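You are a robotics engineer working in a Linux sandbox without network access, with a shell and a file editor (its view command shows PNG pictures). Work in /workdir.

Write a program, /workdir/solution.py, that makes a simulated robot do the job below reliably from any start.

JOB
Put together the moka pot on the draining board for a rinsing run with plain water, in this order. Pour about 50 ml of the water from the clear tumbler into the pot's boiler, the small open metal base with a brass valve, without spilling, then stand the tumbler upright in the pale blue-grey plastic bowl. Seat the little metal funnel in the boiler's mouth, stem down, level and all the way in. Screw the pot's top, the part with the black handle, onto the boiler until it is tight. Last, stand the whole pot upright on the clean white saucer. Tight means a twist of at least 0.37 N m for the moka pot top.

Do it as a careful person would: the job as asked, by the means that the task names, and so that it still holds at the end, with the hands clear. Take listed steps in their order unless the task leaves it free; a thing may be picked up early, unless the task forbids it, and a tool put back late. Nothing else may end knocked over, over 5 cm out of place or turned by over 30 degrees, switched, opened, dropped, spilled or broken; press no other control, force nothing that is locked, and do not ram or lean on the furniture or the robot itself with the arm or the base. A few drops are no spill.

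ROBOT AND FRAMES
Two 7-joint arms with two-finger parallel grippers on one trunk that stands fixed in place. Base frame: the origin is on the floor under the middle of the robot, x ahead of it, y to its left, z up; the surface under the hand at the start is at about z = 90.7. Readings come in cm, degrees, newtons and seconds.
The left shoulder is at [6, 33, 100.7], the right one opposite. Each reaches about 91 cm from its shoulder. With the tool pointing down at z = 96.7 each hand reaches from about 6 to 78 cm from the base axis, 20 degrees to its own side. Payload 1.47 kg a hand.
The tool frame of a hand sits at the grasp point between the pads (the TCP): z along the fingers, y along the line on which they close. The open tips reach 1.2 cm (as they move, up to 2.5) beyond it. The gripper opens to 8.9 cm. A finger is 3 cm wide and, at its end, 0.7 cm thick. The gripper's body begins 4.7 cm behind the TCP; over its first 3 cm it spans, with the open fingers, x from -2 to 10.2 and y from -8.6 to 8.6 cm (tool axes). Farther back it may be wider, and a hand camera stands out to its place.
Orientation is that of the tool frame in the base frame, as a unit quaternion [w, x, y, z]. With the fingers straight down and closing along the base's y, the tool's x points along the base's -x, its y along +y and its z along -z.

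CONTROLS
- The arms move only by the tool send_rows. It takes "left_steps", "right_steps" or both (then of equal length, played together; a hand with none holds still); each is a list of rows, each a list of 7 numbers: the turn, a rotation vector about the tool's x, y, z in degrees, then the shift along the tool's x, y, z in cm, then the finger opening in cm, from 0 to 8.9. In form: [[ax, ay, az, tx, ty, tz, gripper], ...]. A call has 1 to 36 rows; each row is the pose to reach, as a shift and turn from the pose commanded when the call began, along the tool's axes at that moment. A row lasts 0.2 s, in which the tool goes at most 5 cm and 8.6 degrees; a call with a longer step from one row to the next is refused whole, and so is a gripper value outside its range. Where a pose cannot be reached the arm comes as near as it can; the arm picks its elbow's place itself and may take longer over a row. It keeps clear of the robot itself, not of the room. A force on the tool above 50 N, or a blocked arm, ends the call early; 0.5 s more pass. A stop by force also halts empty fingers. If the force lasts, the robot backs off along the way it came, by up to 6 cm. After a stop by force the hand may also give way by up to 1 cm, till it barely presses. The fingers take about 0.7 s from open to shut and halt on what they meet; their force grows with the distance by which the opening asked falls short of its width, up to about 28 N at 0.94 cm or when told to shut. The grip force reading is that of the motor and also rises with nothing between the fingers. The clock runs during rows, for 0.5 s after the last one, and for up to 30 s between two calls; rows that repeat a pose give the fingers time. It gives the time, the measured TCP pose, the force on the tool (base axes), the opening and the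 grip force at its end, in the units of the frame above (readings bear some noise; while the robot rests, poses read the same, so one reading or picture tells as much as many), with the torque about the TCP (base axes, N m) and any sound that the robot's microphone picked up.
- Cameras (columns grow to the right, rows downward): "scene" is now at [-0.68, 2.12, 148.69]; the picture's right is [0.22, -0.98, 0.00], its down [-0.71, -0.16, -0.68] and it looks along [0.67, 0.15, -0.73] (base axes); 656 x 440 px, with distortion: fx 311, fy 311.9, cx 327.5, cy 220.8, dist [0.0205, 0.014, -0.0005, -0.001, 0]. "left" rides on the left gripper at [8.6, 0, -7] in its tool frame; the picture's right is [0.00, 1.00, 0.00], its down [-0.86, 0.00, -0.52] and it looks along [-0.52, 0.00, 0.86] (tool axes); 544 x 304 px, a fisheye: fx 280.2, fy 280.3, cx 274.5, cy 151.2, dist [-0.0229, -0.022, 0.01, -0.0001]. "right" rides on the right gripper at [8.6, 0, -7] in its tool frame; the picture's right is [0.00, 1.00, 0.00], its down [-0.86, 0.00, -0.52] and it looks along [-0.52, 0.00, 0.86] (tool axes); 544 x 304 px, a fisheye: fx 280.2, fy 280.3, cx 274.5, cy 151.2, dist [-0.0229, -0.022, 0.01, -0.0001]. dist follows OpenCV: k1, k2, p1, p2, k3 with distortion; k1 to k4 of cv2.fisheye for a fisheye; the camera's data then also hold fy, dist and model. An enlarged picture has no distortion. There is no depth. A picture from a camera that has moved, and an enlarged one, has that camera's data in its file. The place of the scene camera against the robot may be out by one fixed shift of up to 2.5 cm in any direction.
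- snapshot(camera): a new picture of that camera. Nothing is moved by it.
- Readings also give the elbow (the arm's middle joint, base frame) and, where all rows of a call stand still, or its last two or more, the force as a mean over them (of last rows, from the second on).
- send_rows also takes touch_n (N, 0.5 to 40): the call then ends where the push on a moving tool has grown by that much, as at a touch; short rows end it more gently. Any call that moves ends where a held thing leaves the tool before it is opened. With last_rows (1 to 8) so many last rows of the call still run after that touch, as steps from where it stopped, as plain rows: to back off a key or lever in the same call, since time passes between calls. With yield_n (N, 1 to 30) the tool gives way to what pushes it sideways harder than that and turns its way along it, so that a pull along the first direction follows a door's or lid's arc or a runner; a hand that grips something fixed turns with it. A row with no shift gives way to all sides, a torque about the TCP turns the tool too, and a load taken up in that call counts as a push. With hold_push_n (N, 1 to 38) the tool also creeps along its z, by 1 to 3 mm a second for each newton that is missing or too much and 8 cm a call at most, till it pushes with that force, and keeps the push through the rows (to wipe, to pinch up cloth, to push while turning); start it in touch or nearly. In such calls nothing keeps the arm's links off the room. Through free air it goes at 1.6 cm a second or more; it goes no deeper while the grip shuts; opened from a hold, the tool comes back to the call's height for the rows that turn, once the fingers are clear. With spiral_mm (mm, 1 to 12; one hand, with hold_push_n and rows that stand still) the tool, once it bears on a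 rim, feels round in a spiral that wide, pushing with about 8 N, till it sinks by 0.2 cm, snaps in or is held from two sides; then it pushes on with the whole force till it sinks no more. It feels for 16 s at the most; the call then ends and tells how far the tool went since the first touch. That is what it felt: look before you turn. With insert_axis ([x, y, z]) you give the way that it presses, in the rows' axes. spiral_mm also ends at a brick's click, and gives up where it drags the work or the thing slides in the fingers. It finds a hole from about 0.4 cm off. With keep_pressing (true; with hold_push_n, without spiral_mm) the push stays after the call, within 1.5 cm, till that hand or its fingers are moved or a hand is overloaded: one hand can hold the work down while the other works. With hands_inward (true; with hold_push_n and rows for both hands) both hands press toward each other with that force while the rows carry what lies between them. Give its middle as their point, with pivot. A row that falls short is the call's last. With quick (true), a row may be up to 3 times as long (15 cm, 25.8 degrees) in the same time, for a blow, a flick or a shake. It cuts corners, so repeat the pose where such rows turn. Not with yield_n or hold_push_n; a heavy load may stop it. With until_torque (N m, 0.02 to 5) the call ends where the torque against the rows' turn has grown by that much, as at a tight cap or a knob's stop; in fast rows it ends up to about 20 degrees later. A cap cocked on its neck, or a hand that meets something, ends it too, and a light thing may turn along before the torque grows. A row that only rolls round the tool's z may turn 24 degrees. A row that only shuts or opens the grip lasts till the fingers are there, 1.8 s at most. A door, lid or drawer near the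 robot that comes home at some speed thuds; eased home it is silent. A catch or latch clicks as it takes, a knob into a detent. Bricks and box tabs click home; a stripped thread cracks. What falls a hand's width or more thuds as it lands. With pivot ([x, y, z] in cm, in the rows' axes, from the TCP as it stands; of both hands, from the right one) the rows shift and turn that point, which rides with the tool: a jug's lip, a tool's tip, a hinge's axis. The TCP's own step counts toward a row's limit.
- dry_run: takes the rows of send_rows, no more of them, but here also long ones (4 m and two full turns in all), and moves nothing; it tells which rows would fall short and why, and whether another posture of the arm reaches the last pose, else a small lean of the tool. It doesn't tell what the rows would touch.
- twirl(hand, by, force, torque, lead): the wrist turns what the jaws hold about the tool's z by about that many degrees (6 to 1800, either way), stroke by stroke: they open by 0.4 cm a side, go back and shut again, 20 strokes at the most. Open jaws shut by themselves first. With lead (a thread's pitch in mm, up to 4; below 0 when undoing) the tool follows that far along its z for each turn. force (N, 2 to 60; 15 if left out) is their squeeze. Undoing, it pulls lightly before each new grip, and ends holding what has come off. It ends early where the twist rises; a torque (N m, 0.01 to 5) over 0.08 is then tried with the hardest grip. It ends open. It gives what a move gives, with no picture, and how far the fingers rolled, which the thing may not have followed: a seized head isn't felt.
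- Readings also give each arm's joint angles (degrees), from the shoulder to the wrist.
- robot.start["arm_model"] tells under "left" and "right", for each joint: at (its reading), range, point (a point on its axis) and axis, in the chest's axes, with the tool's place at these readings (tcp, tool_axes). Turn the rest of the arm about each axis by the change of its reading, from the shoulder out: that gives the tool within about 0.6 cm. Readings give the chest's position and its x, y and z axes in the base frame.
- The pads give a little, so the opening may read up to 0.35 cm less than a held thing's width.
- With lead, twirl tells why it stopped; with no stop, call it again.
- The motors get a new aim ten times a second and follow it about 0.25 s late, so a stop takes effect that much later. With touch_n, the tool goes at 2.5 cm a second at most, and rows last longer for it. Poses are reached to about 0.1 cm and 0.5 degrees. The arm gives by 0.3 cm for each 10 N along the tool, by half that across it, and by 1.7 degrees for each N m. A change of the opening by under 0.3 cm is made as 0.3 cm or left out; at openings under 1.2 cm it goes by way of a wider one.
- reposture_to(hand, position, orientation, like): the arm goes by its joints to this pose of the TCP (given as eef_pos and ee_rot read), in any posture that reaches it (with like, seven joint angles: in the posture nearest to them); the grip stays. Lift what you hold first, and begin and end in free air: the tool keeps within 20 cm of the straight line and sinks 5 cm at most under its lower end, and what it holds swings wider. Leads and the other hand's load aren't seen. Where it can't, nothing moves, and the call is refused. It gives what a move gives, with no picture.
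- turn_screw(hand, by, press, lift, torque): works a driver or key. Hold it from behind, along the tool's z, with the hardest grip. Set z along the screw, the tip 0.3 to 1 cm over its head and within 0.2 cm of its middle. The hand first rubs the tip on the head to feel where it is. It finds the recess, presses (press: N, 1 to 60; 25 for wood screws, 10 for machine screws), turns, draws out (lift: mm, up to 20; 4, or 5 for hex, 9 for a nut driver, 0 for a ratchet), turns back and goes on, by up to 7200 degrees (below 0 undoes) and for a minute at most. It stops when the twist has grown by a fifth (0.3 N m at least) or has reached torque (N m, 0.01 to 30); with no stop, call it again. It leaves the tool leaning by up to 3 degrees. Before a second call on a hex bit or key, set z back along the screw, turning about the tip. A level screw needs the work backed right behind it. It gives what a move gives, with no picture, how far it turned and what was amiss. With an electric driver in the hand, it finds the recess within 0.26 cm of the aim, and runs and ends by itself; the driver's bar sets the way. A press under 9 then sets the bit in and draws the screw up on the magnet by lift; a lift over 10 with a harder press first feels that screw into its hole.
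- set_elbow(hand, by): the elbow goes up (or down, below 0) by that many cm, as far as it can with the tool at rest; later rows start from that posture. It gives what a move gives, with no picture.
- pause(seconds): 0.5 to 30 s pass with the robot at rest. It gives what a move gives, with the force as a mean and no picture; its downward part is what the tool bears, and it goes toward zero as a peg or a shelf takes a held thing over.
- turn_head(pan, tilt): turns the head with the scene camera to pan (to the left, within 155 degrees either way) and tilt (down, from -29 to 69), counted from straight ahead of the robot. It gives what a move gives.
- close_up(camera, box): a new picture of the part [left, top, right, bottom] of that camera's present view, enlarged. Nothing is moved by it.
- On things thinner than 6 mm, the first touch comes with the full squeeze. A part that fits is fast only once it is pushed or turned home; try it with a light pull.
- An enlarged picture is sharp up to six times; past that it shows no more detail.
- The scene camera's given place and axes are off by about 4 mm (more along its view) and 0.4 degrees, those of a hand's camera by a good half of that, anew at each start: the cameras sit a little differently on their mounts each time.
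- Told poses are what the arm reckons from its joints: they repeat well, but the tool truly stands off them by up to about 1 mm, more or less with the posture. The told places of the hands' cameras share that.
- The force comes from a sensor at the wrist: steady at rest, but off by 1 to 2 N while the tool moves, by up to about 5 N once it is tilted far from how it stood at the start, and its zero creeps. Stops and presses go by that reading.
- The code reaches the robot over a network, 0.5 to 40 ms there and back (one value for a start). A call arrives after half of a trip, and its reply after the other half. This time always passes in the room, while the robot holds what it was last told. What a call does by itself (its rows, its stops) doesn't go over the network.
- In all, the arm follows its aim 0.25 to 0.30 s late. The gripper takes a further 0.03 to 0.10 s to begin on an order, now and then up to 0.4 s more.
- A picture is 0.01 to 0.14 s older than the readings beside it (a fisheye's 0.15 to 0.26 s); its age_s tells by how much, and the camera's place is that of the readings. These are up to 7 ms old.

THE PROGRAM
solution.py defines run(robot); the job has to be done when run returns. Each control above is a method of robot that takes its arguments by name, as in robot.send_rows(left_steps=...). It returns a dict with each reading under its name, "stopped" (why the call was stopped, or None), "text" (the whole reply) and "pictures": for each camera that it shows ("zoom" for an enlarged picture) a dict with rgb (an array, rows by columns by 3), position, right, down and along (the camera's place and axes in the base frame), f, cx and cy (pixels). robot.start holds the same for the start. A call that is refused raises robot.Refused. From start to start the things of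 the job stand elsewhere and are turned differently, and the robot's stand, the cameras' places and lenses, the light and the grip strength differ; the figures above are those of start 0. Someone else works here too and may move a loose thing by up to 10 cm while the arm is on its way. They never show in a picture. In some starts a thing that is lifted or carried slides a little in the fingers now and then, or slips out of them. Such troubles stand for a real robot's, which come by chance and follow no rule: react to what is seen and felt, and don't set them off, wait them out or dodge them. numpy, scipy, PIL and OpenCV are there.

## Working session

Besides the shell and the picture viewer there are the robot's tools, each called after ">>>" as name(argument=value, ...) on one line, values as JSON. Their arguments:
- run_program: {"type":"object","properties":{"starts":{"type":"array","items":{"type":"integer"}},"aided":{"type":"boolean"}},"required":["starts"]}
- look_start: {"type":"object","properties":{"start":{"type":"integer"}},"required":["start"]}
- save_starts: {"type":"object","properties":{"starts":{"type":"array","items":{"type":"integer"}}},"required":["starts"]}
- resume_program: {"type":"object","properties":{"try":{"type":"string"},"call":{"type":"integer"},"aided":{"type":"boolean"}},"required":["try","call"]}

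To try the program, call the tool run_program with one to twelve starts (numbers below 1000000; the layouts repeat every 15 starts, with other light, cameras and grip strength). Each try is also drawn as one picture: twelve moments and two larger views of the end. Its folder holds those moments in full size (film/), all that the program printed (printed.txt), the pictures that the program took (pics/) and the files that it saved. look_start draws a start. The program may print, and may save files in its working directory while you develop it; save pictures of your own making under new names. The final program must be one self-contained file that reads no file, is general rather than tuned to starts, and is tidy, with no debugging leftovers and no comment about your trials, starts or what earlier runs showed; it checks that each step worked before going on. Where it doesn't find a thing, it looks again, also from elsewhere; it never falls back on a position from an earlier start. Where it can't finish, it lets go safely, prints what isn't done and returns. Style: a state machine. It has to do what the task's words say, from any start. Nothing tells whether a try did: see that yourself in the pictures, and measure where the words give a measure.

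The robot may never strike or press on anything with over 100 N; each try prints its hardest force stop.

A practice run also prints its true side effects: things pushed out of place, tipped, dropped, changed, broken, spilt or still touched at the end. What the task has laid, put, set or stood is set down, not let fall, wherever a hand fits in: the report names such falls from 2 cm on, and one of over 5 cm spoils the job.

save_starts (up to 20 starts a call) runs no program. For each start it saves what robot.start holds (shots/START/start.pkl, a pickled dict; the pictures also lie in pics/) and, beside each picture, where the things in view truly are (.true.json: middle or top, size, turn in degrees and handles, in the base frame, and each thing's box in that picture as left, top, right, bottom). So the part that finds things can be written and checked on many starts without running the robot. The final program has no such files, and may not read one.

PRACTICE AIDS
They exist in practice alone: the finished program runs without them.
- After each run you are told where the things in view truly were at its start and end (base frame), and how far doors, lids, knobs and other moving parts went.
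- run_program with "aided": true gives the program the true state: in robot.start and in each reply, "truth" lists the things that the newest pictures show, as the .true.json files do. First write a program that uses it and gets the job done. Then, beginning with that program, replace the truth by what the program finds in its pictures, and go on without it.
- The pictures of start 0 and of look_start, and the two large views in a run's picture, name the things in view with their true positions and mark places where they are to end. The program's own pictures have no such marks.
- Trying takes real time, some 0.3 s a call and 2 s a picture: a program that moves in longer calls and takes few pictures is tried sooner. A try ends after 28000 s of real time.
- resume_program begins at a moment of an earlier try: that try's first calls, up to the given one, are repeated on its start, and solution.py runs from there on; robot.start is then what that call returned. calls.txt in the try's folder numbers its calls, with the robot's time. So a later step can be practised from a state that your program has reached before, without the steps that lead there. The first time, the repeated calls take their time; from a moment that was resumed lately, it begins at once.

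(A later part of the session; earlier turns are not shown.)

>>> run_program(starts=[46,47,48,49,50,51,52,53,54,55,58,59], aided=true)

```text
start 46: the program ran to its end; ended at 413 s after 297 calls; force stops 0; side effects: none; picture: runs/024_start46/film.png
truly, at the start (base frame, cm): tumbler middle [44.0, 34.6, 95.0], turned 100.0 degrees; moka pot boiler middle [42.3, 15.6, 93.3], turned 28.0 degrees; moka pot funnel middle [40.0, 0.5, 93.1], turned -167.0 degrees; moka boiler top [42.3, 15.7, 90.9], turned 28.0 degrees; saucer middle [54.6, -17.0, 91.7], turned -155.0 degrees; moka pot lid middle [56.0, 6.6, 98.2], turned to -0.0 degrees (shut 0.0, open 110.0); moka pot top middle [56.0, 5.3, 94.0], turned -90.0 degrees; thirteenth curtain ring middle [23.2, 38.8, 83.7], slid to -0.0 (shut 0.0, open 55.2); twelfth curtain ring middle [23.2, 43.9, 83.7], slid to 0.0 (shut 0.0, open 50.9)
truly, at the end (base frame, cm): tumbler middle [67.5, 38.7, 95.3], turned 42.0 degrees; moka pot boiler middle [54.5, -16.9, 94.1], turned -107.0 degrees; moka boiler top [54.6, -16.9, 91.7], turned -107.0 degrees; saucer middle [54.6, -17.0, 91.7], turned -155.0 degrees; mug middle [56.5, -61.5, 96.7], turned -55.0 degrees; eleventh curtain ring middle [23.2, 48.5, 83.7], slid to -0.0 (shut 0.0, open 47.1); twelfth curtain ring middle [23.2, 43.9, 83.7], slid to 0.0 (shut 0.0, open 50.9); tenth curtain ring middle [23.2, 56.7, 83.8], slid to -0.0 (shut 0.0, open 39.7); worn scouring pad middle [57.2, -48.5, 92.6]; thirteenth curtain ring middle [23.2, 38.8, 83.7], slid to -0.0 (shut 0.0, open 55.2); ninth curtain ring middle [23.2, 62.4, 83.8], slid to 0.0 (shut 0.0, open 34.8); eighth curtain ring middle [23.2, 68.4, 83.9], slid to -0.0 (shut 0.0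, open 29.5)
truly, parts that move: moka pot lid turns from 0 (shut) to 110 (open) degrees: -0 at the start, -0 to -0 on the way, -0 at the end; thirteenth curtain ring slides from 0 (shut) to 552 (open) mm: -0 at the start, -0 to -0 on the way, -0 at the end; twelfth curtain ring slides from 0 (shut) to 509 (open) mm: 0 at the start, 0 to 0 on the way, 0 at the end; eleventh curtain ring slides from 0 (shut) to 471 (open) mm: -0 at the start, -0 to -0 on the way, -0 at the end; tenth curtain ring slides from 0 (shut) to 397 (open) mm: -0 at the start, -0 to -0 on the way, -0 at the end; ninth curtain ring slides from 0 (shut) to 348 (open) mm: 0 at the start, 0 to 0 on the way, 0 at the end; eighth curtain ring slides from 0 (shut) to 295 (open) mm: -0 at the start, -0 to -0 on the way, -0 at the end; dishwasher programme dial turns from 0 (shut) to 180 (open) degrees: 0 at the start, 0 to 0 on the way, 0 at the end

start 47: the program ran to its end; ended at 428 s after 310 calls; force stops 0; side effects: none; picture: runs/024_start47/film.png
truly, at the start (base frame, cm): tumbler middle [47.8, 34.3, 94.9], turned -32.0 degrees; moka pot boiler middle [54.0, 17.6, 93.2], turned 14.0 degrees; moka pot funnel middle [39.3, 20.2, 93.0], turned 127.0 degrees; moka boiler top [54.0, 17.7, 90.9], turned 14.0 degrees; saucer middle [49.0, -21.3, 91.7], turned 85.0 degrees; moka pot lid middle [56.0, 1.2, 98.2], turned to -0.0 degrees (shut 0.0, open 110.0); moka pot top middle [56.0, -0.1, 94.0], turned -90.0 degrees; thirteenth curtain ring middle [23.2, 33.8, 83.7], slid to -0.0 (shut 0.0, open 55.2); twelfth curtain ring middle [23.2, 38.9, 83.7], slid to 0.0 (shut 0.0, open 50.9); eleventh curtain ring middle [23.2, 43.5, 83.7], slid to -0.0 (shut 0.0,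 open 47.1)
truly, at the end (base frame, cm): tumbler middle [69.7, 32.9, 95.4], turned 26.0 degrees; moka pot boiler middle [49.1, -21.3, 94.1], turned -160.0 degrees; moka boiler top [49.1, -21.4, 91.7], turned -160.0 degrees; saucer middle [49.0, -21.3, 91.7], turned 85.0 degrees; tenth curtain ring middle [23.2, 51.7, 83.8], slid to -0.0 (shut 0.0, open 39.7); moka pot lid middle [49.1, -21.3, 103.6], turned to -0.0 degrees (shut 0.0, open 110.0); eleventh curtain ring middle [23.2, 43.5, 83.7], slid to -0.0 (shut 0.0, open 47.1); ninth curtain ring middle [23.2, 57.4, 83.8], slid to 0.0 (shut 0.0, open 34.8); mug middle [56.5, -66.5, 96.7], turned -55.0 degrees; worn scouring pad middle [57.2, -53.5, 92.6]; twelfth curtain ring middle [23.2, 38.9, 83.7], slid to 0.0 (shut 0.0, open 50.9); eighth curtain ring middle [23.2, 63.4, 83.9], slid to -0.0 (shut 0.0, open 29.5); moka pot top middle [49.8, -20.4, 99.3], turned 54.0 degrees; seventh curtain ring middle [23.2, 68.6, 83.9], slid to -0.0 (shut 0.0, open 25.2)
truly, parts that move: moka pot lid turns from 0 (shut) to 110 (open) degrees: -0 at the start, -0 to -0 on the way, -0 at the end; thirteenth curtain ring slides from 0 (shut) to 552 (open) mm: -0 at the start, -0 to -0 on the way, -0 at the end; twelfth curtain ring slides from 0 (shut) to 509 (open) mm: 0 at the start, 0 to 0 on the way, 0 at the end; eleventh curtain ring slides from 0 (shut) to 471 (open) mm: -0 at the start, -0 to -0 on the way, -0 at the end; tenth curtain ring slides from 0 (shut) to 397 (open) mm: -0 at the start, -0 to -0 on the way, -0 at the end; ninth curtain ring slides from 0 (shut) to 348 (open) mm: 0 at the start, 0 to 0 on the way, 0 at the end; eighth curtain ring slides from 0 (shut) to 295 (open) mm: -0 at the start,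 -0 to -0 on the way, -0 at the end; seventh curtain ring slides from 0 (shut) to 252 (open) mm: -0 at the start, -0 to -0 on the way, -0 at the end

start 48: the program ran to its end; ended at 401 s after 284 calls; force stops 0; side effects: none; picture: runs/024_start48/film.png
truly, at the start (base frame, cm): tumbler middle [46.5, 27.2, 95.0], turned 168.0 degrees; moka pot boiler middle [42.3, 5.7, 93.3], turned 52.0 degrees; moka pot funnel middle [36.6, 18.7, 93.0], turned -149.0 degrees; moka boiler top [42.3, 5.7, 90.9], turned 52.0 degrees; saucer middle [44.6, -20.9, 91.7], turned -177.0 degrees; moka pot lid middle [56.0, 1.0, 98.2], turned to -0.0 degrees (shut 0.0, open 110.0); moka pot top middle [56.0, -0.3, 94.0], turned -90.0 degrees
truly, at the end (base frame, cm): tumbler middle [68.2, 26.0, 95.4], turned 126.0 degrees; moka pot boiler middle [44.6, -20.6, 94.1], turned -98.0 degrees; suds bowl top [68.1, 26.2, 90.8], turned 24.0 degrees; moka boiler top [44.7, -20.7, 91.7], turned -98.0 degrees; saucer middle [44.6, -20.9, 91.7], turned -177.0 degrees; moka pot lid middle [44.7, -20.6, 103.6], turned to -0.0 degrees (shut 0.0, open 110.0); tenth curtain ring middle [23.2, 51.7, 83.8], slid to -0.0 (shut 0.0, open 39.7); eleventh curtain ring middle [23.2, 43.5, 83.7], slid to -0.0 (shut 0.0, open 47.1); ninth curtain ring middle [23.2, 57.4, 83.8], slid to 0.0 (shut 0.0, open 34.8); mug middle [56.5, -66.5, 96.7], turned -55.0 degrees; worn scouring pad middle [57.2, -53.5, 92.6]; twelfth curtain ring middle [23.2, 38.9, 83.7], slid to 0.0 (shut 0.0, open 50.9); moka pot top middle [45.1, -19.5, 99.3], turned 71.0 degrees; eighth curtain ring middle [23.2, 63.4, 83.9], slid to -0.0 (shut 0.0, open 29.5); thirteenth curtain ring middle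 [23.2, 33.8, 83.7], slid to -0.0 (shut 0.0, open 55.2)
truly, parts that move: moka pot lid turns from 0 (shut) to 110 (open) degrees: -0 at the start, -0 to -0 on the way, -0 at the end; tenth curtain ring slides from 0 (shut) to 397 (open) mm: -0 at the start, -0 to -0 on the way, -0 at the end; eleventh curtain ring slides from 0 (shut) to 471 (open) mm: -0 at the start, -0 to -0 on the way, -0 at the end; ninth curtain ring slides from 0 (shut) to 348 (open) mm: 0 at the start, 0 to 0 on the way, 0 at the end; twelfth curtain ring slides from 0 (shut) to 509 (open) mm: 0 at the start, 0 to 0 on the way, 0 at the end; eighth curtain ring slides from 0 (shut) to 295 (open) mm: -0 at the start, -0 to -0 on the way, -0 at the end; thirteenth curtain ring slides from 0 (shut) to 552 (open) mm: -0 at the start, -0 to -0 on the way, -0 at the end; seventh curtain ring slides from 0 (shut) to 252 (open) mm: -0 at the start, -0 to -0 on the way, -0 at the end

start 49: the program ran to its end; ended at 399 s after 289 calls; force stops 0; side effects: none; picture: runs/024_start49/film.png
truly, at the start (base frame, cm): tumbler middle [61.0, 25.6, 95.0], turned 152.0 degrees; moka pot boiler middle [38.5, 7.7, 93.2], turned -93.0 degrees; suds bowl top [55.8, 9.9, 90.9], turned 84.0 degrees; moka pot funnel middle [36.6, -16.1, 93.2], turned 158.0 degrees; moka boiler top [38.6, 7.7, 90.9], turned -93.0 degrees; saucer middle [57.8, -29.6, 91.7], turned -25.0 degrees; moka pot lid middle [56.0, -5.5, 98.2], turned to -0.0 degrees (shut 0.0, open 110.0); moka pot top middle [56.0, -6.8, 94.0], turned -90.0 degrees; small plastic bowl middle [55.8, 9.9, 94.3], turned 84.0 degrees
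truly, at the end (base frame, cm): tumbler middle [55.9, 10.0, 95.5], turned 144.0 degrees; moka pot boiler middle [57.9, -29.6, 94.1], turned -1.0 degrees; moka boiler top [57.9, -29.6, 91.8], turned -1.0 degrees; saucer middle [57.8, -29.6, 91.7], turned -25.0 degrees; ninth curtain ring middle [23.2, 52.4, 83.8], slid to 0.0 (shut 0.0, open 34.8); tenth curtain ring middle [23.2, 46.7, 83.8], slid to -0.0 (shut 0.0, open 39.7); moka pot lid middle [57.9, -29.5, 103.6], turned to -0.0 degrees (shut 0.0, open 110.0); eleventh curtain ring middle [23.2, 38.5, 83.7], slid to -0.0 (shut 0.0, open 47.1); worn scouring pad middle [57.2, -58.5, 92.6]; moka pot top middle [58.3, -28.4, 99.4], turned 69.0 degrees; mug middle [56.5, -71.5, 96.7], turned -55.0 degrees; twelfth curtain ring middle [23.2, 33.9, 83.7], slid to 0.0 (shut 0.0, open 50.9); thirteenth curtain ring middle [23.2, 28.8, 83.7], slid to -0.0 (shut 0.0, open 55.2)
truly, parts that move: moka pot lid turns from 0 (shut) to 110 (open) degrees: -0 at the start, -0 to -0 on the way, -0 at the end; ninth curtain ring slides from 0 (shut) to 348 (open) mm: 0 at the start, 0 to 0 on the way, 0 at the end; tenth curtain ring slides from 0 (shut) to 397 (open) mm: -0 at the start, -0 to -0 on the way, -0 at the end; eighth curtain ring slides from 0 (shut) to 295 (open) mm: -0 at the start, -0 to -0 on the way, -0 at the end; eleventh curtain ring slides from 0 (shut) to 471 (open) mm: -0 at the start, -0 to -0 on the way, -0 at the end; seventh curtain ring slides from 0 (shut) to 252 (open) mm: -0 at the start, -0 to -0 on the way, -0 at the end; twelfth curtain ring slides from 0 (shut) to 509 (open) mm: 0 at the start, 0 to 0 on the way, 0 at the end; sixth curtain ring slides from 0 (shut) to 199 (open) mm: 0 at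 the start, 0 to 0 on the way, 0 at the end

start 50: the program ran to its end; ended at 406 s after 292 calls; force stops 0; side effects: splatter screen was pushed out of place; picture: runs/024_start50/film.png
truly, at the start (base frame, cm): tumbler middle [56.9, 40.2, 94.9], turned -109.0 degrees; moka pot boiler middle [42.5, 10.6, 93.3], turned -14.0 degrees; suds bowl top [68.7, 21.4, 90.9], turned 12.0 degrees; moka pot funnel middle [43.1, 0.9, 93.1], turned 27.0 degrees; moka boiler top [42.5, 10.6, 90.9], turned -14.0 degrees; saucer middle [57.8, -20.0, 91.7], turned -139.0 degrees; moka pot lid middle [58.2, -1.9, 98.3], turned to -0.0 degrees (shut 0.0, open 110.0); moka pot top middle [58.2, -3.2, 94.1], turned -90.0 degrees; thirteenth curtain ring middle [28.1, 38.8, 83.7], slid to -0.0 (shut 0.0, open 55.2)
truly, at the end (base frame, cm): tumbler middle [68.7, 21.3, 95.5], turned -172.0 degrees; moka pot boiler middle [57.7, -19.9, 94.1], turned -136.0 degrees; suds bowl top [68.7, 21.4, 90.9], turned 12.0 degrees; moka boiler top [57.8, -19.9, 91.8], turned -136.0 degrees; saucer middle [57.6, -20.0, 91.7], turned -137.0 degrees; twelfth curtain ring middle [28.1, 43.9, 83.7], slid to 0.0 (shut 0.0, open 50.9); thirteenth curtain ring middle [28.1, 38.8, 83.7], slid to -0.0 (shut 0.0, open 55.2); mug middle [61.5, -61.5, 96.7], turned -54.0 degrees; splatter screen middle [70.8, -48.0, 97.1], turned 100.0 degrees; worn scouring pad middle [62.2, -48.5, 92.6]; moka pot lid middle [57.8, -19.9, 103.6], turned to -0.0 degrees (shut 0.0, open 110.0)
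truly, parts that move: moka pot lid turns from 0 (shut) to 110 (open) degrees: -0 at the start, -0 to -0 on the way, -0 at the end; thirteenth curtain ring slides from 0 (shut) to 552 (open) mm: -0 at the start, -0 to -0 on the way, -0 at the end; eleventh curtain ring slides from 0 (shut) to 471 (open) mm: -0 at the start, -0 to -0 on the way, -0 at the end; twelfth curtain ring slides from 0 (shut) to 509 (open) mm: 0 at the start, 0 to 0 on the way, 0 at the end; tenth curtain ring slides from 0 (shut) to 397 (open) mm: -0 at the start, -0 to -0 on the way, -0 at the end; ninth curtain ring slides from 0 (shut) to 348 (open) mm: 0 at the start, 0 to 0 on the way, 0 at the end; eighth curtain ring slides from 0 (shut) to 295 (open) mm: -0 at the start, -0 to -0 on the way, -0 at the end; seventh curtain ring slides from 0 (shut) to 252 (open) mm: -0 at the start, -0 to -0 on the way, -0 at the end

start 51: the program ran to its end; ended at 338 s after 265 calls; force stops 0; side effects: moka top tipped; picture: runs/024_start51/film.png
truly, at the start (base frame, cm): tumbler middle [42.4, 22.0, 95.0], turned 158.0 degrees; moka pot boiler middle [51.1, 7.9, 93.2], turned 149.0 degrees; moka pot funnel middle [45.9, -4.1, 93.1], turned 173.0 degrees; moka boiler top [51.1, 7.9, 90.9], turned 149.0 degrees; saucer middle [45.6, -22.8, 91.7], turned -63.0 degrees; moka pot lid middle [61.0, -8.4, 98.3], turned to -0.0 degrees (shut 0.0, open 110.0); moka pot top middle [61.0, -9.7, 94.1], turned -90.0 degrees; thirteenth curtain ring middle [28.2, 28.8, 83.7], slid to -0.0 (shut 0.0, open 55.2); twelfth curtain ring middle [28.2, 33.9, 83.7], slid to 0.0 (shut 0.0, open 50.9); small plastic bowl middle [67.3, 8.3, 94.3], turned 150.0 degrees
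truly, at the end (base frame, cm): tumbler middle [67.4, 8.3, 95.5], turned 128.0 degrees; moka pot boiler middle [51.1, 7.9, 93.2], turned 149.0 degrees; moka pot funnel middle [51.1, 7.9, 93.6], turned 178.0 degrees; moka boiler top [51.1, 7.9, 90.9], turned 149.0 degrees; saucer middle [45.6, -22.8, 91.7], turned -63.0 degrees; tenth curtain ring middle [28.2, 46.7, 83.8], slid to -0.0 (shut 0.0, open 39.7); eleventh curtain ring middle [28.2, 38.5, 83.7], slid to -0.0 (shut 0.0, open 47.1); twelfth curtain ring middle [28.2, 33.9, 83.7], slid to 0.0 (shut 0.0, open 50.9); thirteenth curtain ring middle [28.2, 28.8, 83.7], slid to -0.0 (shut 0.0, open 55.2); worn scouring pad middle [62.2, -58.5, 92.6]
truly, parts that move: moka pot lid turns from 0 (shut) to 110 (open) degrees: -0 at the start, -0 to 0.1 on the way, 0 at the end; thirteenth curtain ring slides from 0 (shut) to 552 (open) mm: -0 at the start, -0 to -0 on the way, -0 at the end; twelfth curtain ring slides from 0 (shut) to 509 (open) mm: 0 at the start, 0 to 0 on the way, 0 at the end; ninth curtain ring slides from 0 (shut) to 348 (open) mm: 0 at the start, 0 to 0 on the way, 0 at the end; tenth curtain ring slides from 0 (shut) to 397 (open) mm: -0 at the start, -0 to -0 on the way, -0 at the end; eighth curtain ring slides from 0 (shut) to 295 (open) mm: -0 at the start, -0 to -0 on the way, -0 at the end; eleventh curtain ring slides from 0 (shut) to 471 (open) mm: -0 at the start, -0 to -0 on the way, -0 at the end; seventh curtain ring slides from 0 (shut) to 252 (open) mm: -0 at the start, -0 to -0 on the way, -0 at the end
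Stopped because the top is not where it was. Not done: screwing the top on; tightening the top; standing the pot on the saucer.

start 52: the program ran to its end; ended at 493 s after 325 calls; force stops 0; side effects: moka top tipped; picture: runs/024_start52/film.png
truly, at the start (base frame, cm): tumbler middle [40.8, 30.0, 95.0], turned -163.0 degrees; moka pot boiler middle [39.3, 17.8, 93.2], turned 41.0 degrees; moka pot funnel middle [50.0, 11.6, 93.0], turned 103.0 degrees; moka boiler top [39.3, 17.8, 90.9], turned 41.0 degrees; saucer middle [46.1, -21.0, 91.7], turned 15.0 degrees; moka pot lid middle [56.0, 1.9, 98.2], turned to -0.0 degrees (shut 0.0, open 110.0); thirteenth curtain ring middle [23.2, 33.8, 83.7], slid to -0.0 (shut 0.0, open 55.2); moka pot top middle [56.0, 0.6, 94.0], turned -90.0 degrees; twelfth curtain ring middle [23.2, 38.9, 83.7], slid to 0.0 (shut 0.0, open 50.9); small plastic bowl middle [64.7, 29.1, 94.2], turned 6.0 degrees
truly, at the end (base frame, cm): tumbler middle [64.8, 29.4, 95.4], turned -101.0 degrees; moka pot boiler middle [41.3, 15.7, 93.2], turned -153.0 degrees; moka pot funnel middle [41.8, 15.4, 94.9], turned 124.0 degrees; moka boiler top [41.3, 15.7, 90.9], turned -153.0 degrees; saucer middle [46.1, -21.0, 91.7], turned 15.0 degrees; small plastic bowl middle [64.7, 29.1, 94.2], turned 6.0 degrees; moka pot top middle [37.5, 33.2, 95.5], turned -83.0 degrees; moka pot lid middle [37.1, 36.6, 92.8], turned to -0.0 degrees (shut 0.0, open 110.0); mesh basket middle [75.0, -12.1, 98.3], turned -90.0 degrees; dishwasher start key middle [25.4, 8.7, 73.5], slid to -0.0 (shut 0.0, open 0.2); dishwasher power key middle [25.4, 20.8, 72.9], slid to -0.0 (shut 0.0, open 0.2); thirteenth curtain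 ring middle [23.2, 33.8, 83.7], slid to -0.0 (shut 0.0, open 55.2); eleventh curtain ring middle [23.2, 43.5, 83.7], slid to -0.0 (shut 0.0, open 47.1); twelfth curtain ring middle [23.2, 38.9, 83.7], slid to 0.0 (shut 0.0, open 50.9)
truly, parts that move: moka pot lid turns from 0 (shut) to 110 (open) degrees: -0 at the start, -0 to -0 on the way, -0 at the end; thirteenth curtain ring slides from 0 (shut) to 552 (open) mm: -0 at the start, -0 to -0 on the way, -0 at the end; twelfth curtain ring slides from 0 (shut) to 509 (open) mm: 0 at the start, 0 to 0 on the way, 0 at the end; tenth curtain ring slides from 0 (shut) to 397 (open) mm: -0 at the start, -0 to -0 on the way, -0 at the end; eleventh curtain ring slides from 0 (shut) to 471 (open) mm: -0 at the start, -0 to -0 on the way, -0 at the end; ninth curtain ring slides from 0 (shut) to 348 (open) mm: 0 at the start, 0 to 0 on the way, 0 at the end; eighth curtain ring slides from 0 (shut) to 295 (open) mm: -0 at the start, -0 to -0 on the way, -0 at the end; seventh curtain ring slides from 0 (shut) to 252 (open) mm: -0 at the start, -0 to -0 on the way, -0 at the end
Stopped because the top did not meet the boiler. Not done: screwing the top on; tightening the top; standing the pot on the saucer.

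start 53: the program ran to its end; ended at 517 s after 396 calls; force stops 0; side effects: moka top is still touched; picture: runs/024_start53/film.png
truly, at the start (base frame, cm): tumbler middle [56.6, 11.4, 95.1], turned 128.0 degrees; moka pot boiler middle [41.1, 8.7, 93.3], turned 76.0 degrees; moka pot funnel middle [44.9, 21.5, 93.0], turned -57.0 degrees; moka boiler top [41.0, 8.7, 90.9], turned 76.0 degrees; saucer middle [42.2, -7.2, 91.6], turned 80.0 degrees; moka pot lid middle [56.0, -2.3, 98.3], turned to -0.0 degrees (shut 0.0, open 110.0); moka pot top middle [56.0, -3.6, 94.1], turned -90.0 degrees; thirteenth curtain ring middle [23.2, 33.8, 83.7], slid to -0.0 (shut 0.0, open 55.2); small plastic bowl middle [61.1, 27.5, 94.2], turned -102.0 degrees; twelfth curtain ring middle [23.2, 38.9, 83.7], slid to 0.0 (shut 0.0, open 50.9); eleventh curtain ring middle [23.2, 43.5, 83.7], slid to -0.0 (shut 0.0, open 47.1)
truly, at the end (base frame, cm): tumbler middle [61.2, 27.3, 95.4], turned 116.0 degrees; moka pot boiler middle [54.1, 12.0, 93.3], turned -148.0 degrees; moka boiler top [54.1, 11.9, 90.9], turned -148.0 degrees; saucer middle [42.2, -7.2, 91.6], turned 80.0 degrees; moka pot lid middle [54.1, 11.9, 102.8], turned to -0.0 degrees (shut 0.0, open 110.0); moka pot top middle [55.3, 12.2, 98.5], turned 13.0 degrees; small plastic bowl middle [61.1, 27.5, 94.2], turned -102.0 degrees; mesh basket middle [75.0, -16.3, 98.3], turned -90.0 degrees; tenth curtain ring middle [23.2, 51.7, 83.8], slid to -0.0 (shut 0.0, open 39.7); eleventh curtain ring middle [23.2, 43.5, 83.7], slid to -0.0 (shut 0.0, open 47.1); ninth curtain ring middle [23.2, 57.4, 83.8], slid to 0.0 (shut 0.0, open 34.8); dishwasher start key middle [25.4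, 8.7, 73.5], slid to -0.0 (shut 0.0, open 0.2); twelfth curtain ring middle [23.2, 38.9, 83.7], slid to 0.0 (shut 0.0, open 50.9); dishwasher power key middle [25.4, 20.8, 72.9], slid to -0.0 (shut 0.0, open 0.2); eighth curtain ring middle [23.2, 63.4, 83.9], slid to -0.0 (shut 0.0, open 29.5); thirteenth curtain ring middle [23.2, 33.8, 83.7], slid to -0.0 (shut 0.0, open 55.2)
truly, parts that move: moka pot lid turns from 0 (shut) to 110 (open) degrees: -0 at the start, -0 to -0 on the way, -0 at the end; thirteenth curtain ring slides from 0 (shut) to 552 (open) mm: -0 at the start, -0 to -0 on the way, -0 at the end; twelfth curtain ring slides from 0 (shut) to 509 (open) mm: 0 at the start, 0 to 0 on the way, 0 at the end; eleventh curtain ring slides from 0 (shut) to 471 (open) mm: -0 at the start, -0 to -0 on the way, -0 at the end; tenth curtain ring slides from 0 (shut) to 397 (open) mm: -0 at the start, -0 to -0 on the way, -0 at the end; ninth curtain ring slides from 0 (shut) to 348 (open) mm: 0 at the start, 0 to 0 on the way, 0 at the end; eighth curtain ring slides from 0 (shut) to 295 (open) mm: -0 at the start, -0 to -0 on the way, -0 at the end; seventh curtain ring slides from 0 (shut) to 252 (open) mm: -0 at the start, -0 to -0 on the way, -0 at the end
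Stopped because the base is not where it was. Not done: screwing the top on; tightening the top; standing the pot on the saucer.

start 54: the program ran to its end; ended at 169 s after 138 calls; force stops 0; side effects: none; picture: runs/024_start54/film.png
truly, at the start (base frame, cm): tumbler middle [47.4, 27.7, 95.0], turned 103.0 degrees; moka pot boiler middle [60.9, 13.2, 93.2], turned 54.0 degrees; moka pot funnel middle [49.3, 9.6, 93.0], turned 178.0 degrees; moka boiler top [60.9, 13.2, 90.9], turned 54.0 degrees; saucer middle [68.0, -22.3, 91.7], turned -95.0 degrees; moka pot lid middle [66.0, 0.0, 98.2], turned to -0.0 degrees (shut 0.0, open 110.0); thirteenth curtain ring middle [33.2, 33.8, 83.7], slid to -0.0 (shut 0.0, open 55.2); moka pot top middle [66.0, -1.2, 94.0], turned -90.0 degrees; twelfth curtain ring middle [33.2, 38.9, 83.7], slid to 0.0 (shut 0.0, open 50.9); eleventh curtain ring middle [33.2, 43.5, 83.7], slid to -0.0 (shut 0.0, open 47.1)
truly, at the end (base frame, cm): tumbler middle [47.4, 27.7, 95.0], turned 103.0 degrees; moka pot boiler middle [68.3, 15.0, 93.2], turned 52.0 degrees; suds bowl top [76.3, 27.8, 90.8], turned -12.0 degrees; moka pot funnel middle [49.3, 9.6, 93.0], turned 178.0 degrees; moka boiler top [68.2, 15.0, 90.9], turned 52.0 degrees; saucer middle [68.0, -22.3, 91.7], turned -95.0 degrees; tenth curtain ring middle [33.2, 51.7, 83.8], slid to -0.0 (shut 0.0, open 39.7); eleventh curtain ring middle [33.2, 43.5, 83.7], slid to -0.0 (shut 0.0, open 47.1); twelfth curtain ring middle [33.2, 38.9, 83.7], slid to 0.0 (shut 0.0, open 50.9)
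truly, parts that move: moka pot lid turns from 0 (shut) to 110 (open) degrees: -0 at the start, -0 to -0 on the way, -0 at the end; thirteenth curtain ring slides from 0 (shut) to 552 (open) mm: -0 at the start, -0 to -0 on the way, -0 at the end; twelfth curtain ring slides from 0 (shut) to 509 (open) mm: 0 at the start, 0 to 0 on the way, 0 at the end; eleventh curtain ring slides from 0 (shut) to 471 (open) mm: -0 at the start, -0 to -0 on the way, -0 at the end; tenth curtain ring slides from 0 (shut) to 397 (open) mm: -0 at the start, -0 to -0 on the way, -0 at the end; ninth curtain ring slides from 0 (shut) to 348 (open) mm: 0 at the start, 0 to 0 on the way, 0 at the end; eighth curtain ring slides from 0 (shut) to 295 (open) mm: -0 at the start, -0 to -0 on the way, -0 at the end; seventh curtain ring slides from 0 (shut) to 252 (open) mm: -0 at the start, -0 to -0 on the way, -0 at the end
Stopped because the boiler has been moved. Not done: pouring 50 ml of water into the boiler; standing the tumbler in the bowl; seating the funnel; screwing the top on; tightening the top; standing the pot on the saucer.

start 55: the program ran to its end; ended at 472 s after 343 calls; force stops 0; side effects: none; picture: runs/024_start55/film.png
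truly, at the start (base frame, cm): tumbler middle [48.5, 17.0, 95.0], turned 75.0 degrees; moka pot boiler middle [38.5, 5.3, 93.3], turned 48.0 degrees; moka pot funnel middle [39.4, -14.8, 93.2], turned -138.0 degrees; moka boiler top [38.5, 5.3, 90.9], turned 48.0 degrees; saucer middle [48.8, -28.6, 91.7], turned 165.0 degrees; moka pot lid middle [50.7, -11.9, 98.3], turned to -0.0 degrees (shut 0.0, open 110.0); moka pot top middle [50.7, -13.2, 94.1], turned -90.0 degrees; small plastic bowl middle [68.1, 9.3, 94.3], turned 164.0 degrees; mesh basket middle [70.2, -25.9, 98.7], turned -90.0 degrees; thirteenth curtain ring middle [23.2, 28.8, 83.7], slid to -0.0 (shut 0.0, open 55.2)
truly, at the end (base frame, cm): tumbler middle [68.2, 9.3, 95.5], turned 45.0 degrees; moka pot boiler middle [49.0, -28.4, 94.1], turned -114.0 degrees; moka boiler top [49.0, -28.4, 91.8], turned -114.0 degrees; saucer middle [48.8, -28.6, 91.7], turned 165.0 degrees; moka pot lid middle [49.0, -28.3, 103.6], turned to -0.0 degrees (shut 0.0, open 110.0); moka pot top middle [49.6, -27.3, 99.4], turned 59.0 degrees; ninth curtain ring middle [23.2, 52.4, 83.8], slid to 0.0 (shut 0.0, open 34.8); tenth curtain ring middle [23.2, 46.7, 83.8], slid to -0.0 (shut 0.0, open 39.7); eighth curtain ring middle [23.2, 58.4, 83.9], slid to -0.0 (shut 0.0, open 29.5); eleventh curtain ring middle [23.2, 38.5, 83.7], slid to -0.0 (shut 0.0, open 47.1); seventh curtain ring middle [23.2, 63.6, 83.9], slid to -0.0 (shut 0.0, open 25.2); worn scouring pad middle [57.2, -58.5, 92.6]; mug middle [56.5, -71.5, 96.7], turned -55.0 degrees; twelfth curtain ring middle [23.2, 33.9, 83.7], slid to 0.0 (shut 0.0, open 50.9); sixth curtain ring middle [23.2, 69.7, 83.9], slid to 0.0 (shut 0.0, open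 19.9); thirteenth curtain ring middle [23.2, 28.8, 83.7], slid to -0.0 (shut 0.0, open 55.2)
truly, parts that move: moka pot lid turns from 0 (shut) to 110 (open) degrees: -0 at the start, -0 to -0 on the way, -0 at the end; thirteenth curtain ring slides from 0 (shut) to 552 (open) mm: -0 at the start, -0 to -0 on the way, -0 at the end; ninth curtain ring slides from 0 (shut) to 348 (open) mm: 0 at the start, 0 to 0 on the way, 0 at the end; tenth curtain ring slides from 0 (shut) to 397 (open) mm: -0 at the start, -0 to -0 on the way, -0 at the end; eighth curtain ring slides from 0 (shut) to 295 (open) mm: -0 at the start, -0 to -0 on the way, -0 at the end; eleventh curtain ring slides from 0 (shut) to 471 (open) mm: -0 at the start, -0 to -0 on the way, -0 at the end; seventh curtain ring slides from 0 (shut) to 252 (open) mm: -0 at the start, -0 to -0 on the way, -0 at the end; twelfth curtain ring slides from 0 (shut) to 509 (open) mm: 0 at the start, 0 to 0 on the way, 0 at the end

start 58: the program ran to its end; ended at 266 s after 191 calls; force stops 0; side effects: water glass tipped; spilled 57 ml or g; something was spilt; picture: runs/024_start58/film.png
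truly, at the start (base frame, cm): tumbler middle [46.6, 25.6, 95.0], turned -89.0 degrees; moka pot boiler middle [38.3, -4.6, 93.3], turned -10.0 degrees; suds bowl top [61.9, 26.2, 90.8], turned -30.0 degrees; moka pot funnel middle [56.7, -3.3, 93.1], turned -118.0 degrees; moka boiler top [38.3, -4.6, 91.0], turned -10.0 degrees; saucer middle [54.3, -30.9, 91.8], turned -6.0 degrees; moka pot lid middle [52.6, -11.9, 98.3], turned to -0.0 degrees (shut 0.0, open 110.0); moka pot top middle [52.6, -13.2, 94.1], turned -90.0 degrees
truly, at the end (base frame, cm): tumbler middle [59.4, 17.5, 94.1], turned -119.0 degrees; moka pot boiler middle [40.8, -10.2, 93.4], turned -17.0 degrees; moka pot funnel middle [56.7, -3.3, 93.1], turned -118.0 degrees; moka boiler top [40.8, -10.2, 91.0], turned -17.0 degrees; saucer middle [54.3, -30.9, 91.8], turned -6.0 degrees; ninth curtain ring middle [23.2, 52.4, 83.8], slid to 0.0 (shut 0.0, open 34.8); tenth curtain ring middle [23.2, 46.7, 83.8], slid to -0.0 (shut 0.0, open 39.7); eighth curtain ring middle [23.2, 58.4, 83.9], slid to -0.0 (shut 0.0, open 29.5); eleventh curtain ring middle [23.2, 38.5, 83.7], slid to -0.0 (shut 0.0, open 47.1); worn scouring pad middle [57.2, -58.5, 92.6]; mug middle [56.5, -71.5, 96.7], turned -55.0 degrees; twelfth curtain ring middle [23.2, 33.9, 83.7], slid to 0.0 (shut 0.0, open 50.9); thirteenth curtain ring middle [23.2, 28.8, 83.7], slid to -0.0 (shut 0.0, open 55.2)
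truly, parts that move: moka pot lid turns from 0 (shut) to 110 (open) degrees: -0 at the start, -0 to -0 on the way, -0 at the end; ninth curtain ring slides from 0 (shut) to 348 (open) mm: 0 at the start, 0 to 0 on the way, 0 at the end; tenth curtain ring slides from 0 (shut) to 397 (open) mm: -0 at the start, -0 to -0 on the way, -0 at the end; eighth curtain ring slides from 0 (shut) to 295 (open) mm: -0 at the start, -0 to -0 on the way, -0 at the end; eleventh curtain ring slides from 0 (shut) to 471 (open) mm: -0 at the start, -0 to -0 on the way, -0 at the end; seventh curtain ring slides from 0 (shut) to 252 (open) mm: -0 at the start, -0 to -0 on the way, -0 at the end; twelfth curtain ring slides from 0 (shut) to 509 (open) mm: 0 at the start, 0 to 0 on the way, 0 at the end; sixth curtain ring slides from 0 (shut) to 199 (open) mm: 0 at the start, 0 to 0 on the way, 0 at the end
Stopped because the tumbler is not where it was. Not done: pouring 50 ml of water into the boiler; standing the tumbler in the bowl; seating the funnel; screwing the top on; tightening the top; standing the pot on the saucer.

start 59: the program ran to its end; ended at 428 s after 308 calls; force stops 0; side effects: none; picture: runs/024_start59/film.png
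truly, at the start (base frame, cm): tumbler middle [45.7, 26.9, 95.0], turned -52.0 degrees; moka pot boiler middle [50.2, -14.3, 93.4], turned -88.0 degrees; moka pot funnel middle [53.0, 10.6, 93.0], turned -22.0 degrees; moka boiler top [50.3, -14.3, 91.0], turned -88.0 degrees; saucer middle [51.9, -29.6, 91.7], turned 126.0 degrees; moka pot lid middle [61.0, -6.6, 98.3], turned to -0.0 degrees (shut 0.0, open 110.0); thirteenth curtain ring middle [28.1, 28.8, 83.7], slid to -0.0 (shut 0.0, open 55.2); moka pot top middle [61.0, -7.9, 94.0], turned -90.0 degrees; twelfth curtain ring middle [28.1, 33.9, 83.7], slid to 0.0 (shut 0.0, open 50.9)
truly, at the end (base frame, cm): tumbler middle [76.1, 27.0, 95.4], turned -92.0 degrees; moka pot boiler middle [52.0, -29.5, 94.1], turned 110.0 degrees; suds bowl top [76.0, 27.0, 90.8], turned -36.0 degrees; moka boiler top [51.9, -29.5, 91.8], turned 110.0 degrees; saucer middle [51.9, -29.6, 91.7], turned 126.0 degrees; moka pot lid middle [51.9, -29.5, 103.6], turned to -0.0 degrees (shut 0.0, open 110.0); moka pot top middle [52.6, -28.5, 99.4], turned 58.0 degrees; ninth curtain ring middle [28.1, 52.4, 83.8], slid to 0.0 (shut 0.0, open 34.8); tenth curtain ring middle [28.1, 46.7, 83.8], slid to -0.0 (shut 0.0, open 39.7); eleventh curtain ring middle [28.1, 38.5, 83.7], slid to -0.0 (shut 0.0, open 47.1); twelfth curtain ring middle [28.1, 33.9, 83.7], slid to 0.0 (shut 0.0, open 50.9); thirteenth curtain ring middle [28.1, 28.8, 83.7], slid to -0.0 (shut 0.0, open 55.2); worn scouring pad middle [62.2, -58.5, 92.6]
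truly, parts that move: moka pot lid turns from 0 (shut) to 110 (open) degrees: -0 at the start, -0 to -0 on the way, -0 at the end; thirteenth curtain ring slides from 0 (shut) to 552 (open) mm: -0 at the start, -0 to -0 on the way, -0 at the end; twelfth curtain ring slides from 0 (shut) to 509 (open) mm: 0 at the start, 0 to 0 on the way, 0 at the end; ninth curtain ring slides from 0 (shut) to 348 (open) mm: 0 at the start, 0 to 0 on the way, 0 at the end; tenth curtain ring slides from 0 (shut) to 397 (open) mm: -0 at the start, -0 to -0 on the way, -0 at the end; eighth curtain ring slides from 0 (shut) to 295 (open) mm: -0 at the start, -0 to -0 on the way, -0 at the end; eleventh curtain ring slides from 0 (shut) to 471 (open) mm: -0 at the start, -0 to -0 on the way, -0 at the end; seventh curtain ring slides from 0 (shut) to 252 (open) mm: -0 at the start, -0 to -0 on the way, -0 at the end
```

```bash
cd /workdir; cat > dev/nt.sh <<'E'
#!/bin/bash
# compact notes: nt.sh run
grep -v "^survey" $1/notes.txt | awk '/^spot/{s=$0; next} /^fit/{f=$0; next} /^MEASURE/{split(s,a," "); split(f,b," "); print $0, "s",a[3],"q",b[3],"dz",b[6]; f=""; next} /^NOT THERE/{print $0, s; next} {print}' | sed 's/ None / /; s/expected/exp/' | cut -c1-${2:-170}
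E
chmod +x dev/nt.sh; for r in runs/024_*; do echo "-- ${r: -2}"; dev/nt.sh $r | grep -E "TROUBLE|MOVED|SHIFT|  ! |POUR|TWIST" | uniq | cut -c1-135 | head -12; done
```

```text
-- 46
POUR -60 full 109.8 first 46.7 last 67.2 poured 50.0 lag 2.0 None
TWIST 6.80 7:0.38 10:0.45 13:0.51 15:0.47 18:0.59
-- 47
SHIFT boiler left 0.00 [53.82 17.78 90.44] [42.12 4.58 90.54]
POUR -60 full 85.5 first 51.5 last 73.5 poured 49.4 lag 2.2 None
TWIST 6.80 7:0.34 10:0.42 13:0.50 16:0.54
-- 48
POUR -70 full 95.4 first 49.5 last 70.8 poured 47.8 lag 2.6 None
TWIST 6.79 7:0.36 10:0.41 13:0.53
-- 49
POUR -70 full 102.5 first 48.1 last 68.9 poured 50.2 lag 1.9 None
TWIST 6.81 7:0.36 10:0.44 13:0.49 16:0.57
-- 50
POUR -60 full 98.2 first 48.9 last 70.0 poured 49.0 lag 2.2 None
TWIST 6.81 7:0.35 10:0.44 13:0.50 16:0.59
   ! 384.50 send_rows  heard: thud, thud
-- 51
POUR -60 full 104.2 first 47.7 last 68.5 poured 49.3 lag 2.2 None
   ! 257.30 send_rows stopped in row 6 (right hand): the held thing left the tool; the commanded pose is now the measured one
TROUBLE the top slipped out of the fingers
   MOVED top [60.96 -8.43 90.63] [48.16 -6.01 89.83] hand right [60.92 -11.93 110.91] t 297.80
TROUBLE the top is not where it was
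   MOVED top [60.96 -8.43 90.63] [48.16 -6.01 89.83] hand right [60.97 -11.93 110.91] t 334.00
TROUBLE the top is not where it was
-- 52
POUR -70 full 88.3 first 50.9 last 72.7 poured 49.0 lag 2.3 None
TROUBLE the thread did not catch
TROUBLE the base is not where it was
TROUBLE the top did not meet the boiler
-- 53
SHIFT tumbler left 0.00 [56.67 11.41 90.48] [58.05 10.72 90.49]
POUR 0 full 88.6 first 50.8 last 72.6 poured 51.6 lag 1.5 None
TROUBLE the hand touched something on its way down to the top
TROUBLE the hand touched something on its way to the top
   MOVED base [41.01 8.74 90.50] [44.60 11.10 96.05] hand right [44.73 11.06 106.60] t 512.40
TROUBLE the base is not where it was
   ! 517.00 send_rows stopped in row 3 (right hand): the arm was blocked; the commanded pose is now the measured one
-- 54
SHIFT boiler left 0.00 [60.68 13.30 90.47] [53.10 -0.26 90.57]
   MOVED boiler [60.86 13.27 90.47] [68.30 15.00 90.45] hand left [60.87 13.27 101.87] t 75.10
TROUBLE the boiler has been moved
SHIFT boiler left 0.00 [68.10 14.84 90.46] [53.24 -1.26 90.58]
TROUBLE the boiler has been moved
SHIFT boiler left 0.00 [67.96 14.70 90.46] [53.38 -1.40 90.58]
TROUBLE the boiler has been moved
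-- 55
POUR -70 full 91.4 first 50.2 last 71.9 poured 49.1 lag 2.2 None
TWIST 6.76 7:0.40 9:0.44 12:0.51 15:0.58
-- 58
POUR -60 full 100.2 first 48.5 last 69.5 poured 41.8 lag 4.0 None
   MOVED boiler [38.39 -4.59 90.60] [38.80 -6.40 90.57] hand right [33.73 -31.14 115.60] t 148.00
TROUBLE the boiler has been moved
   ! 215.20 send_rows stopped in row 14 (left hand): the held thing left the tool; the commanded pose is now the measured one
TROUBLE the tumbler slipped out of the fingers
   MOVED tumbler [34.55 1.25 90.56] [59.40 17.50 89.53] hand left [32.19 3.84 109.70] t 261.60
TROUBLE the tumbler is not where it was
-- 59
SHIFT boiler left 0.00 [50.18 -14.42 90.68] [46.56 0.18 90.57]
POUR -60 full 81.4 first 52.3 last 74.8 poured 50.6 lag 1.8 None
TWIST 6.80 7:0.41 10:0.43 13:0.55
```

```bash
cd /workdir; ls; ls dev dev/src; wc -l dev/src/*; cat dev/mk.sh; cat dev/nt.sh; ls runs | tail -20
```

```text
dev
pics
runs
shots
solution.py
start0
dev:
base.py
e1.py
e10.py
e2.py
e3.py
e4.py
e5.py
e6.py
e7.py
e8.py
e9.py
lay.py
logs.py
mk.sh
mont.py
nt.sh
old
plan.py
r1.py
r2.py
src
u.py
unwrap.py
vt.py

dev/src:
10_motion.py
20_vision.py
30_water.py
35_eyes.py
40_job.py
90_aided.py
95_run.py
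  328 dev/src/10_motion.py
  225 dev/src/20_vision.py
   51 dev/src/30_water.py
  147 dev/src/35_eyes.py
  637 dev/src/40_job.py
   68 dev/src/90_aided.py
    6 dev/src/95_run.py
 1462 total
#!/bin/bash
cd /workdir/dev/src; cat 10_motion.py 20_vision.py 30_water.py 35_eyes.py 40_job.py 90_aided.py ${1:-95_run.py} > /workdir/solution.py; cd /workdir; python3 -c "import solution"; python3 -m pyflakes solution.py 2>/dev/null | head
#!/bin/bash
# compact notes: nt.sh run
grep -v "^survey" $1/notes.txt | awk '/^spot/{s=$0; next} /^fit/{f=$0; next} /^MEASURE/{split(s,a," "); split(f,b," "); print $0, "s",a[3],"q",b[3],"dz",b[6]; f=""; next} /^NOT THERE/{print $0, s; next} {print}' | sed 's/ None / /; s/expected/exp/' | cut -c1-${2:-170}
021_start38
021_start39
021_start40
021_start42
021_start43
021_start44
022_start45
023_start45
024_start46
024_start47
024_start48
024_start49
024_start50
024_start51
024_start52
024_start53
024_start54
024_start55
024_start58
024_start59
```

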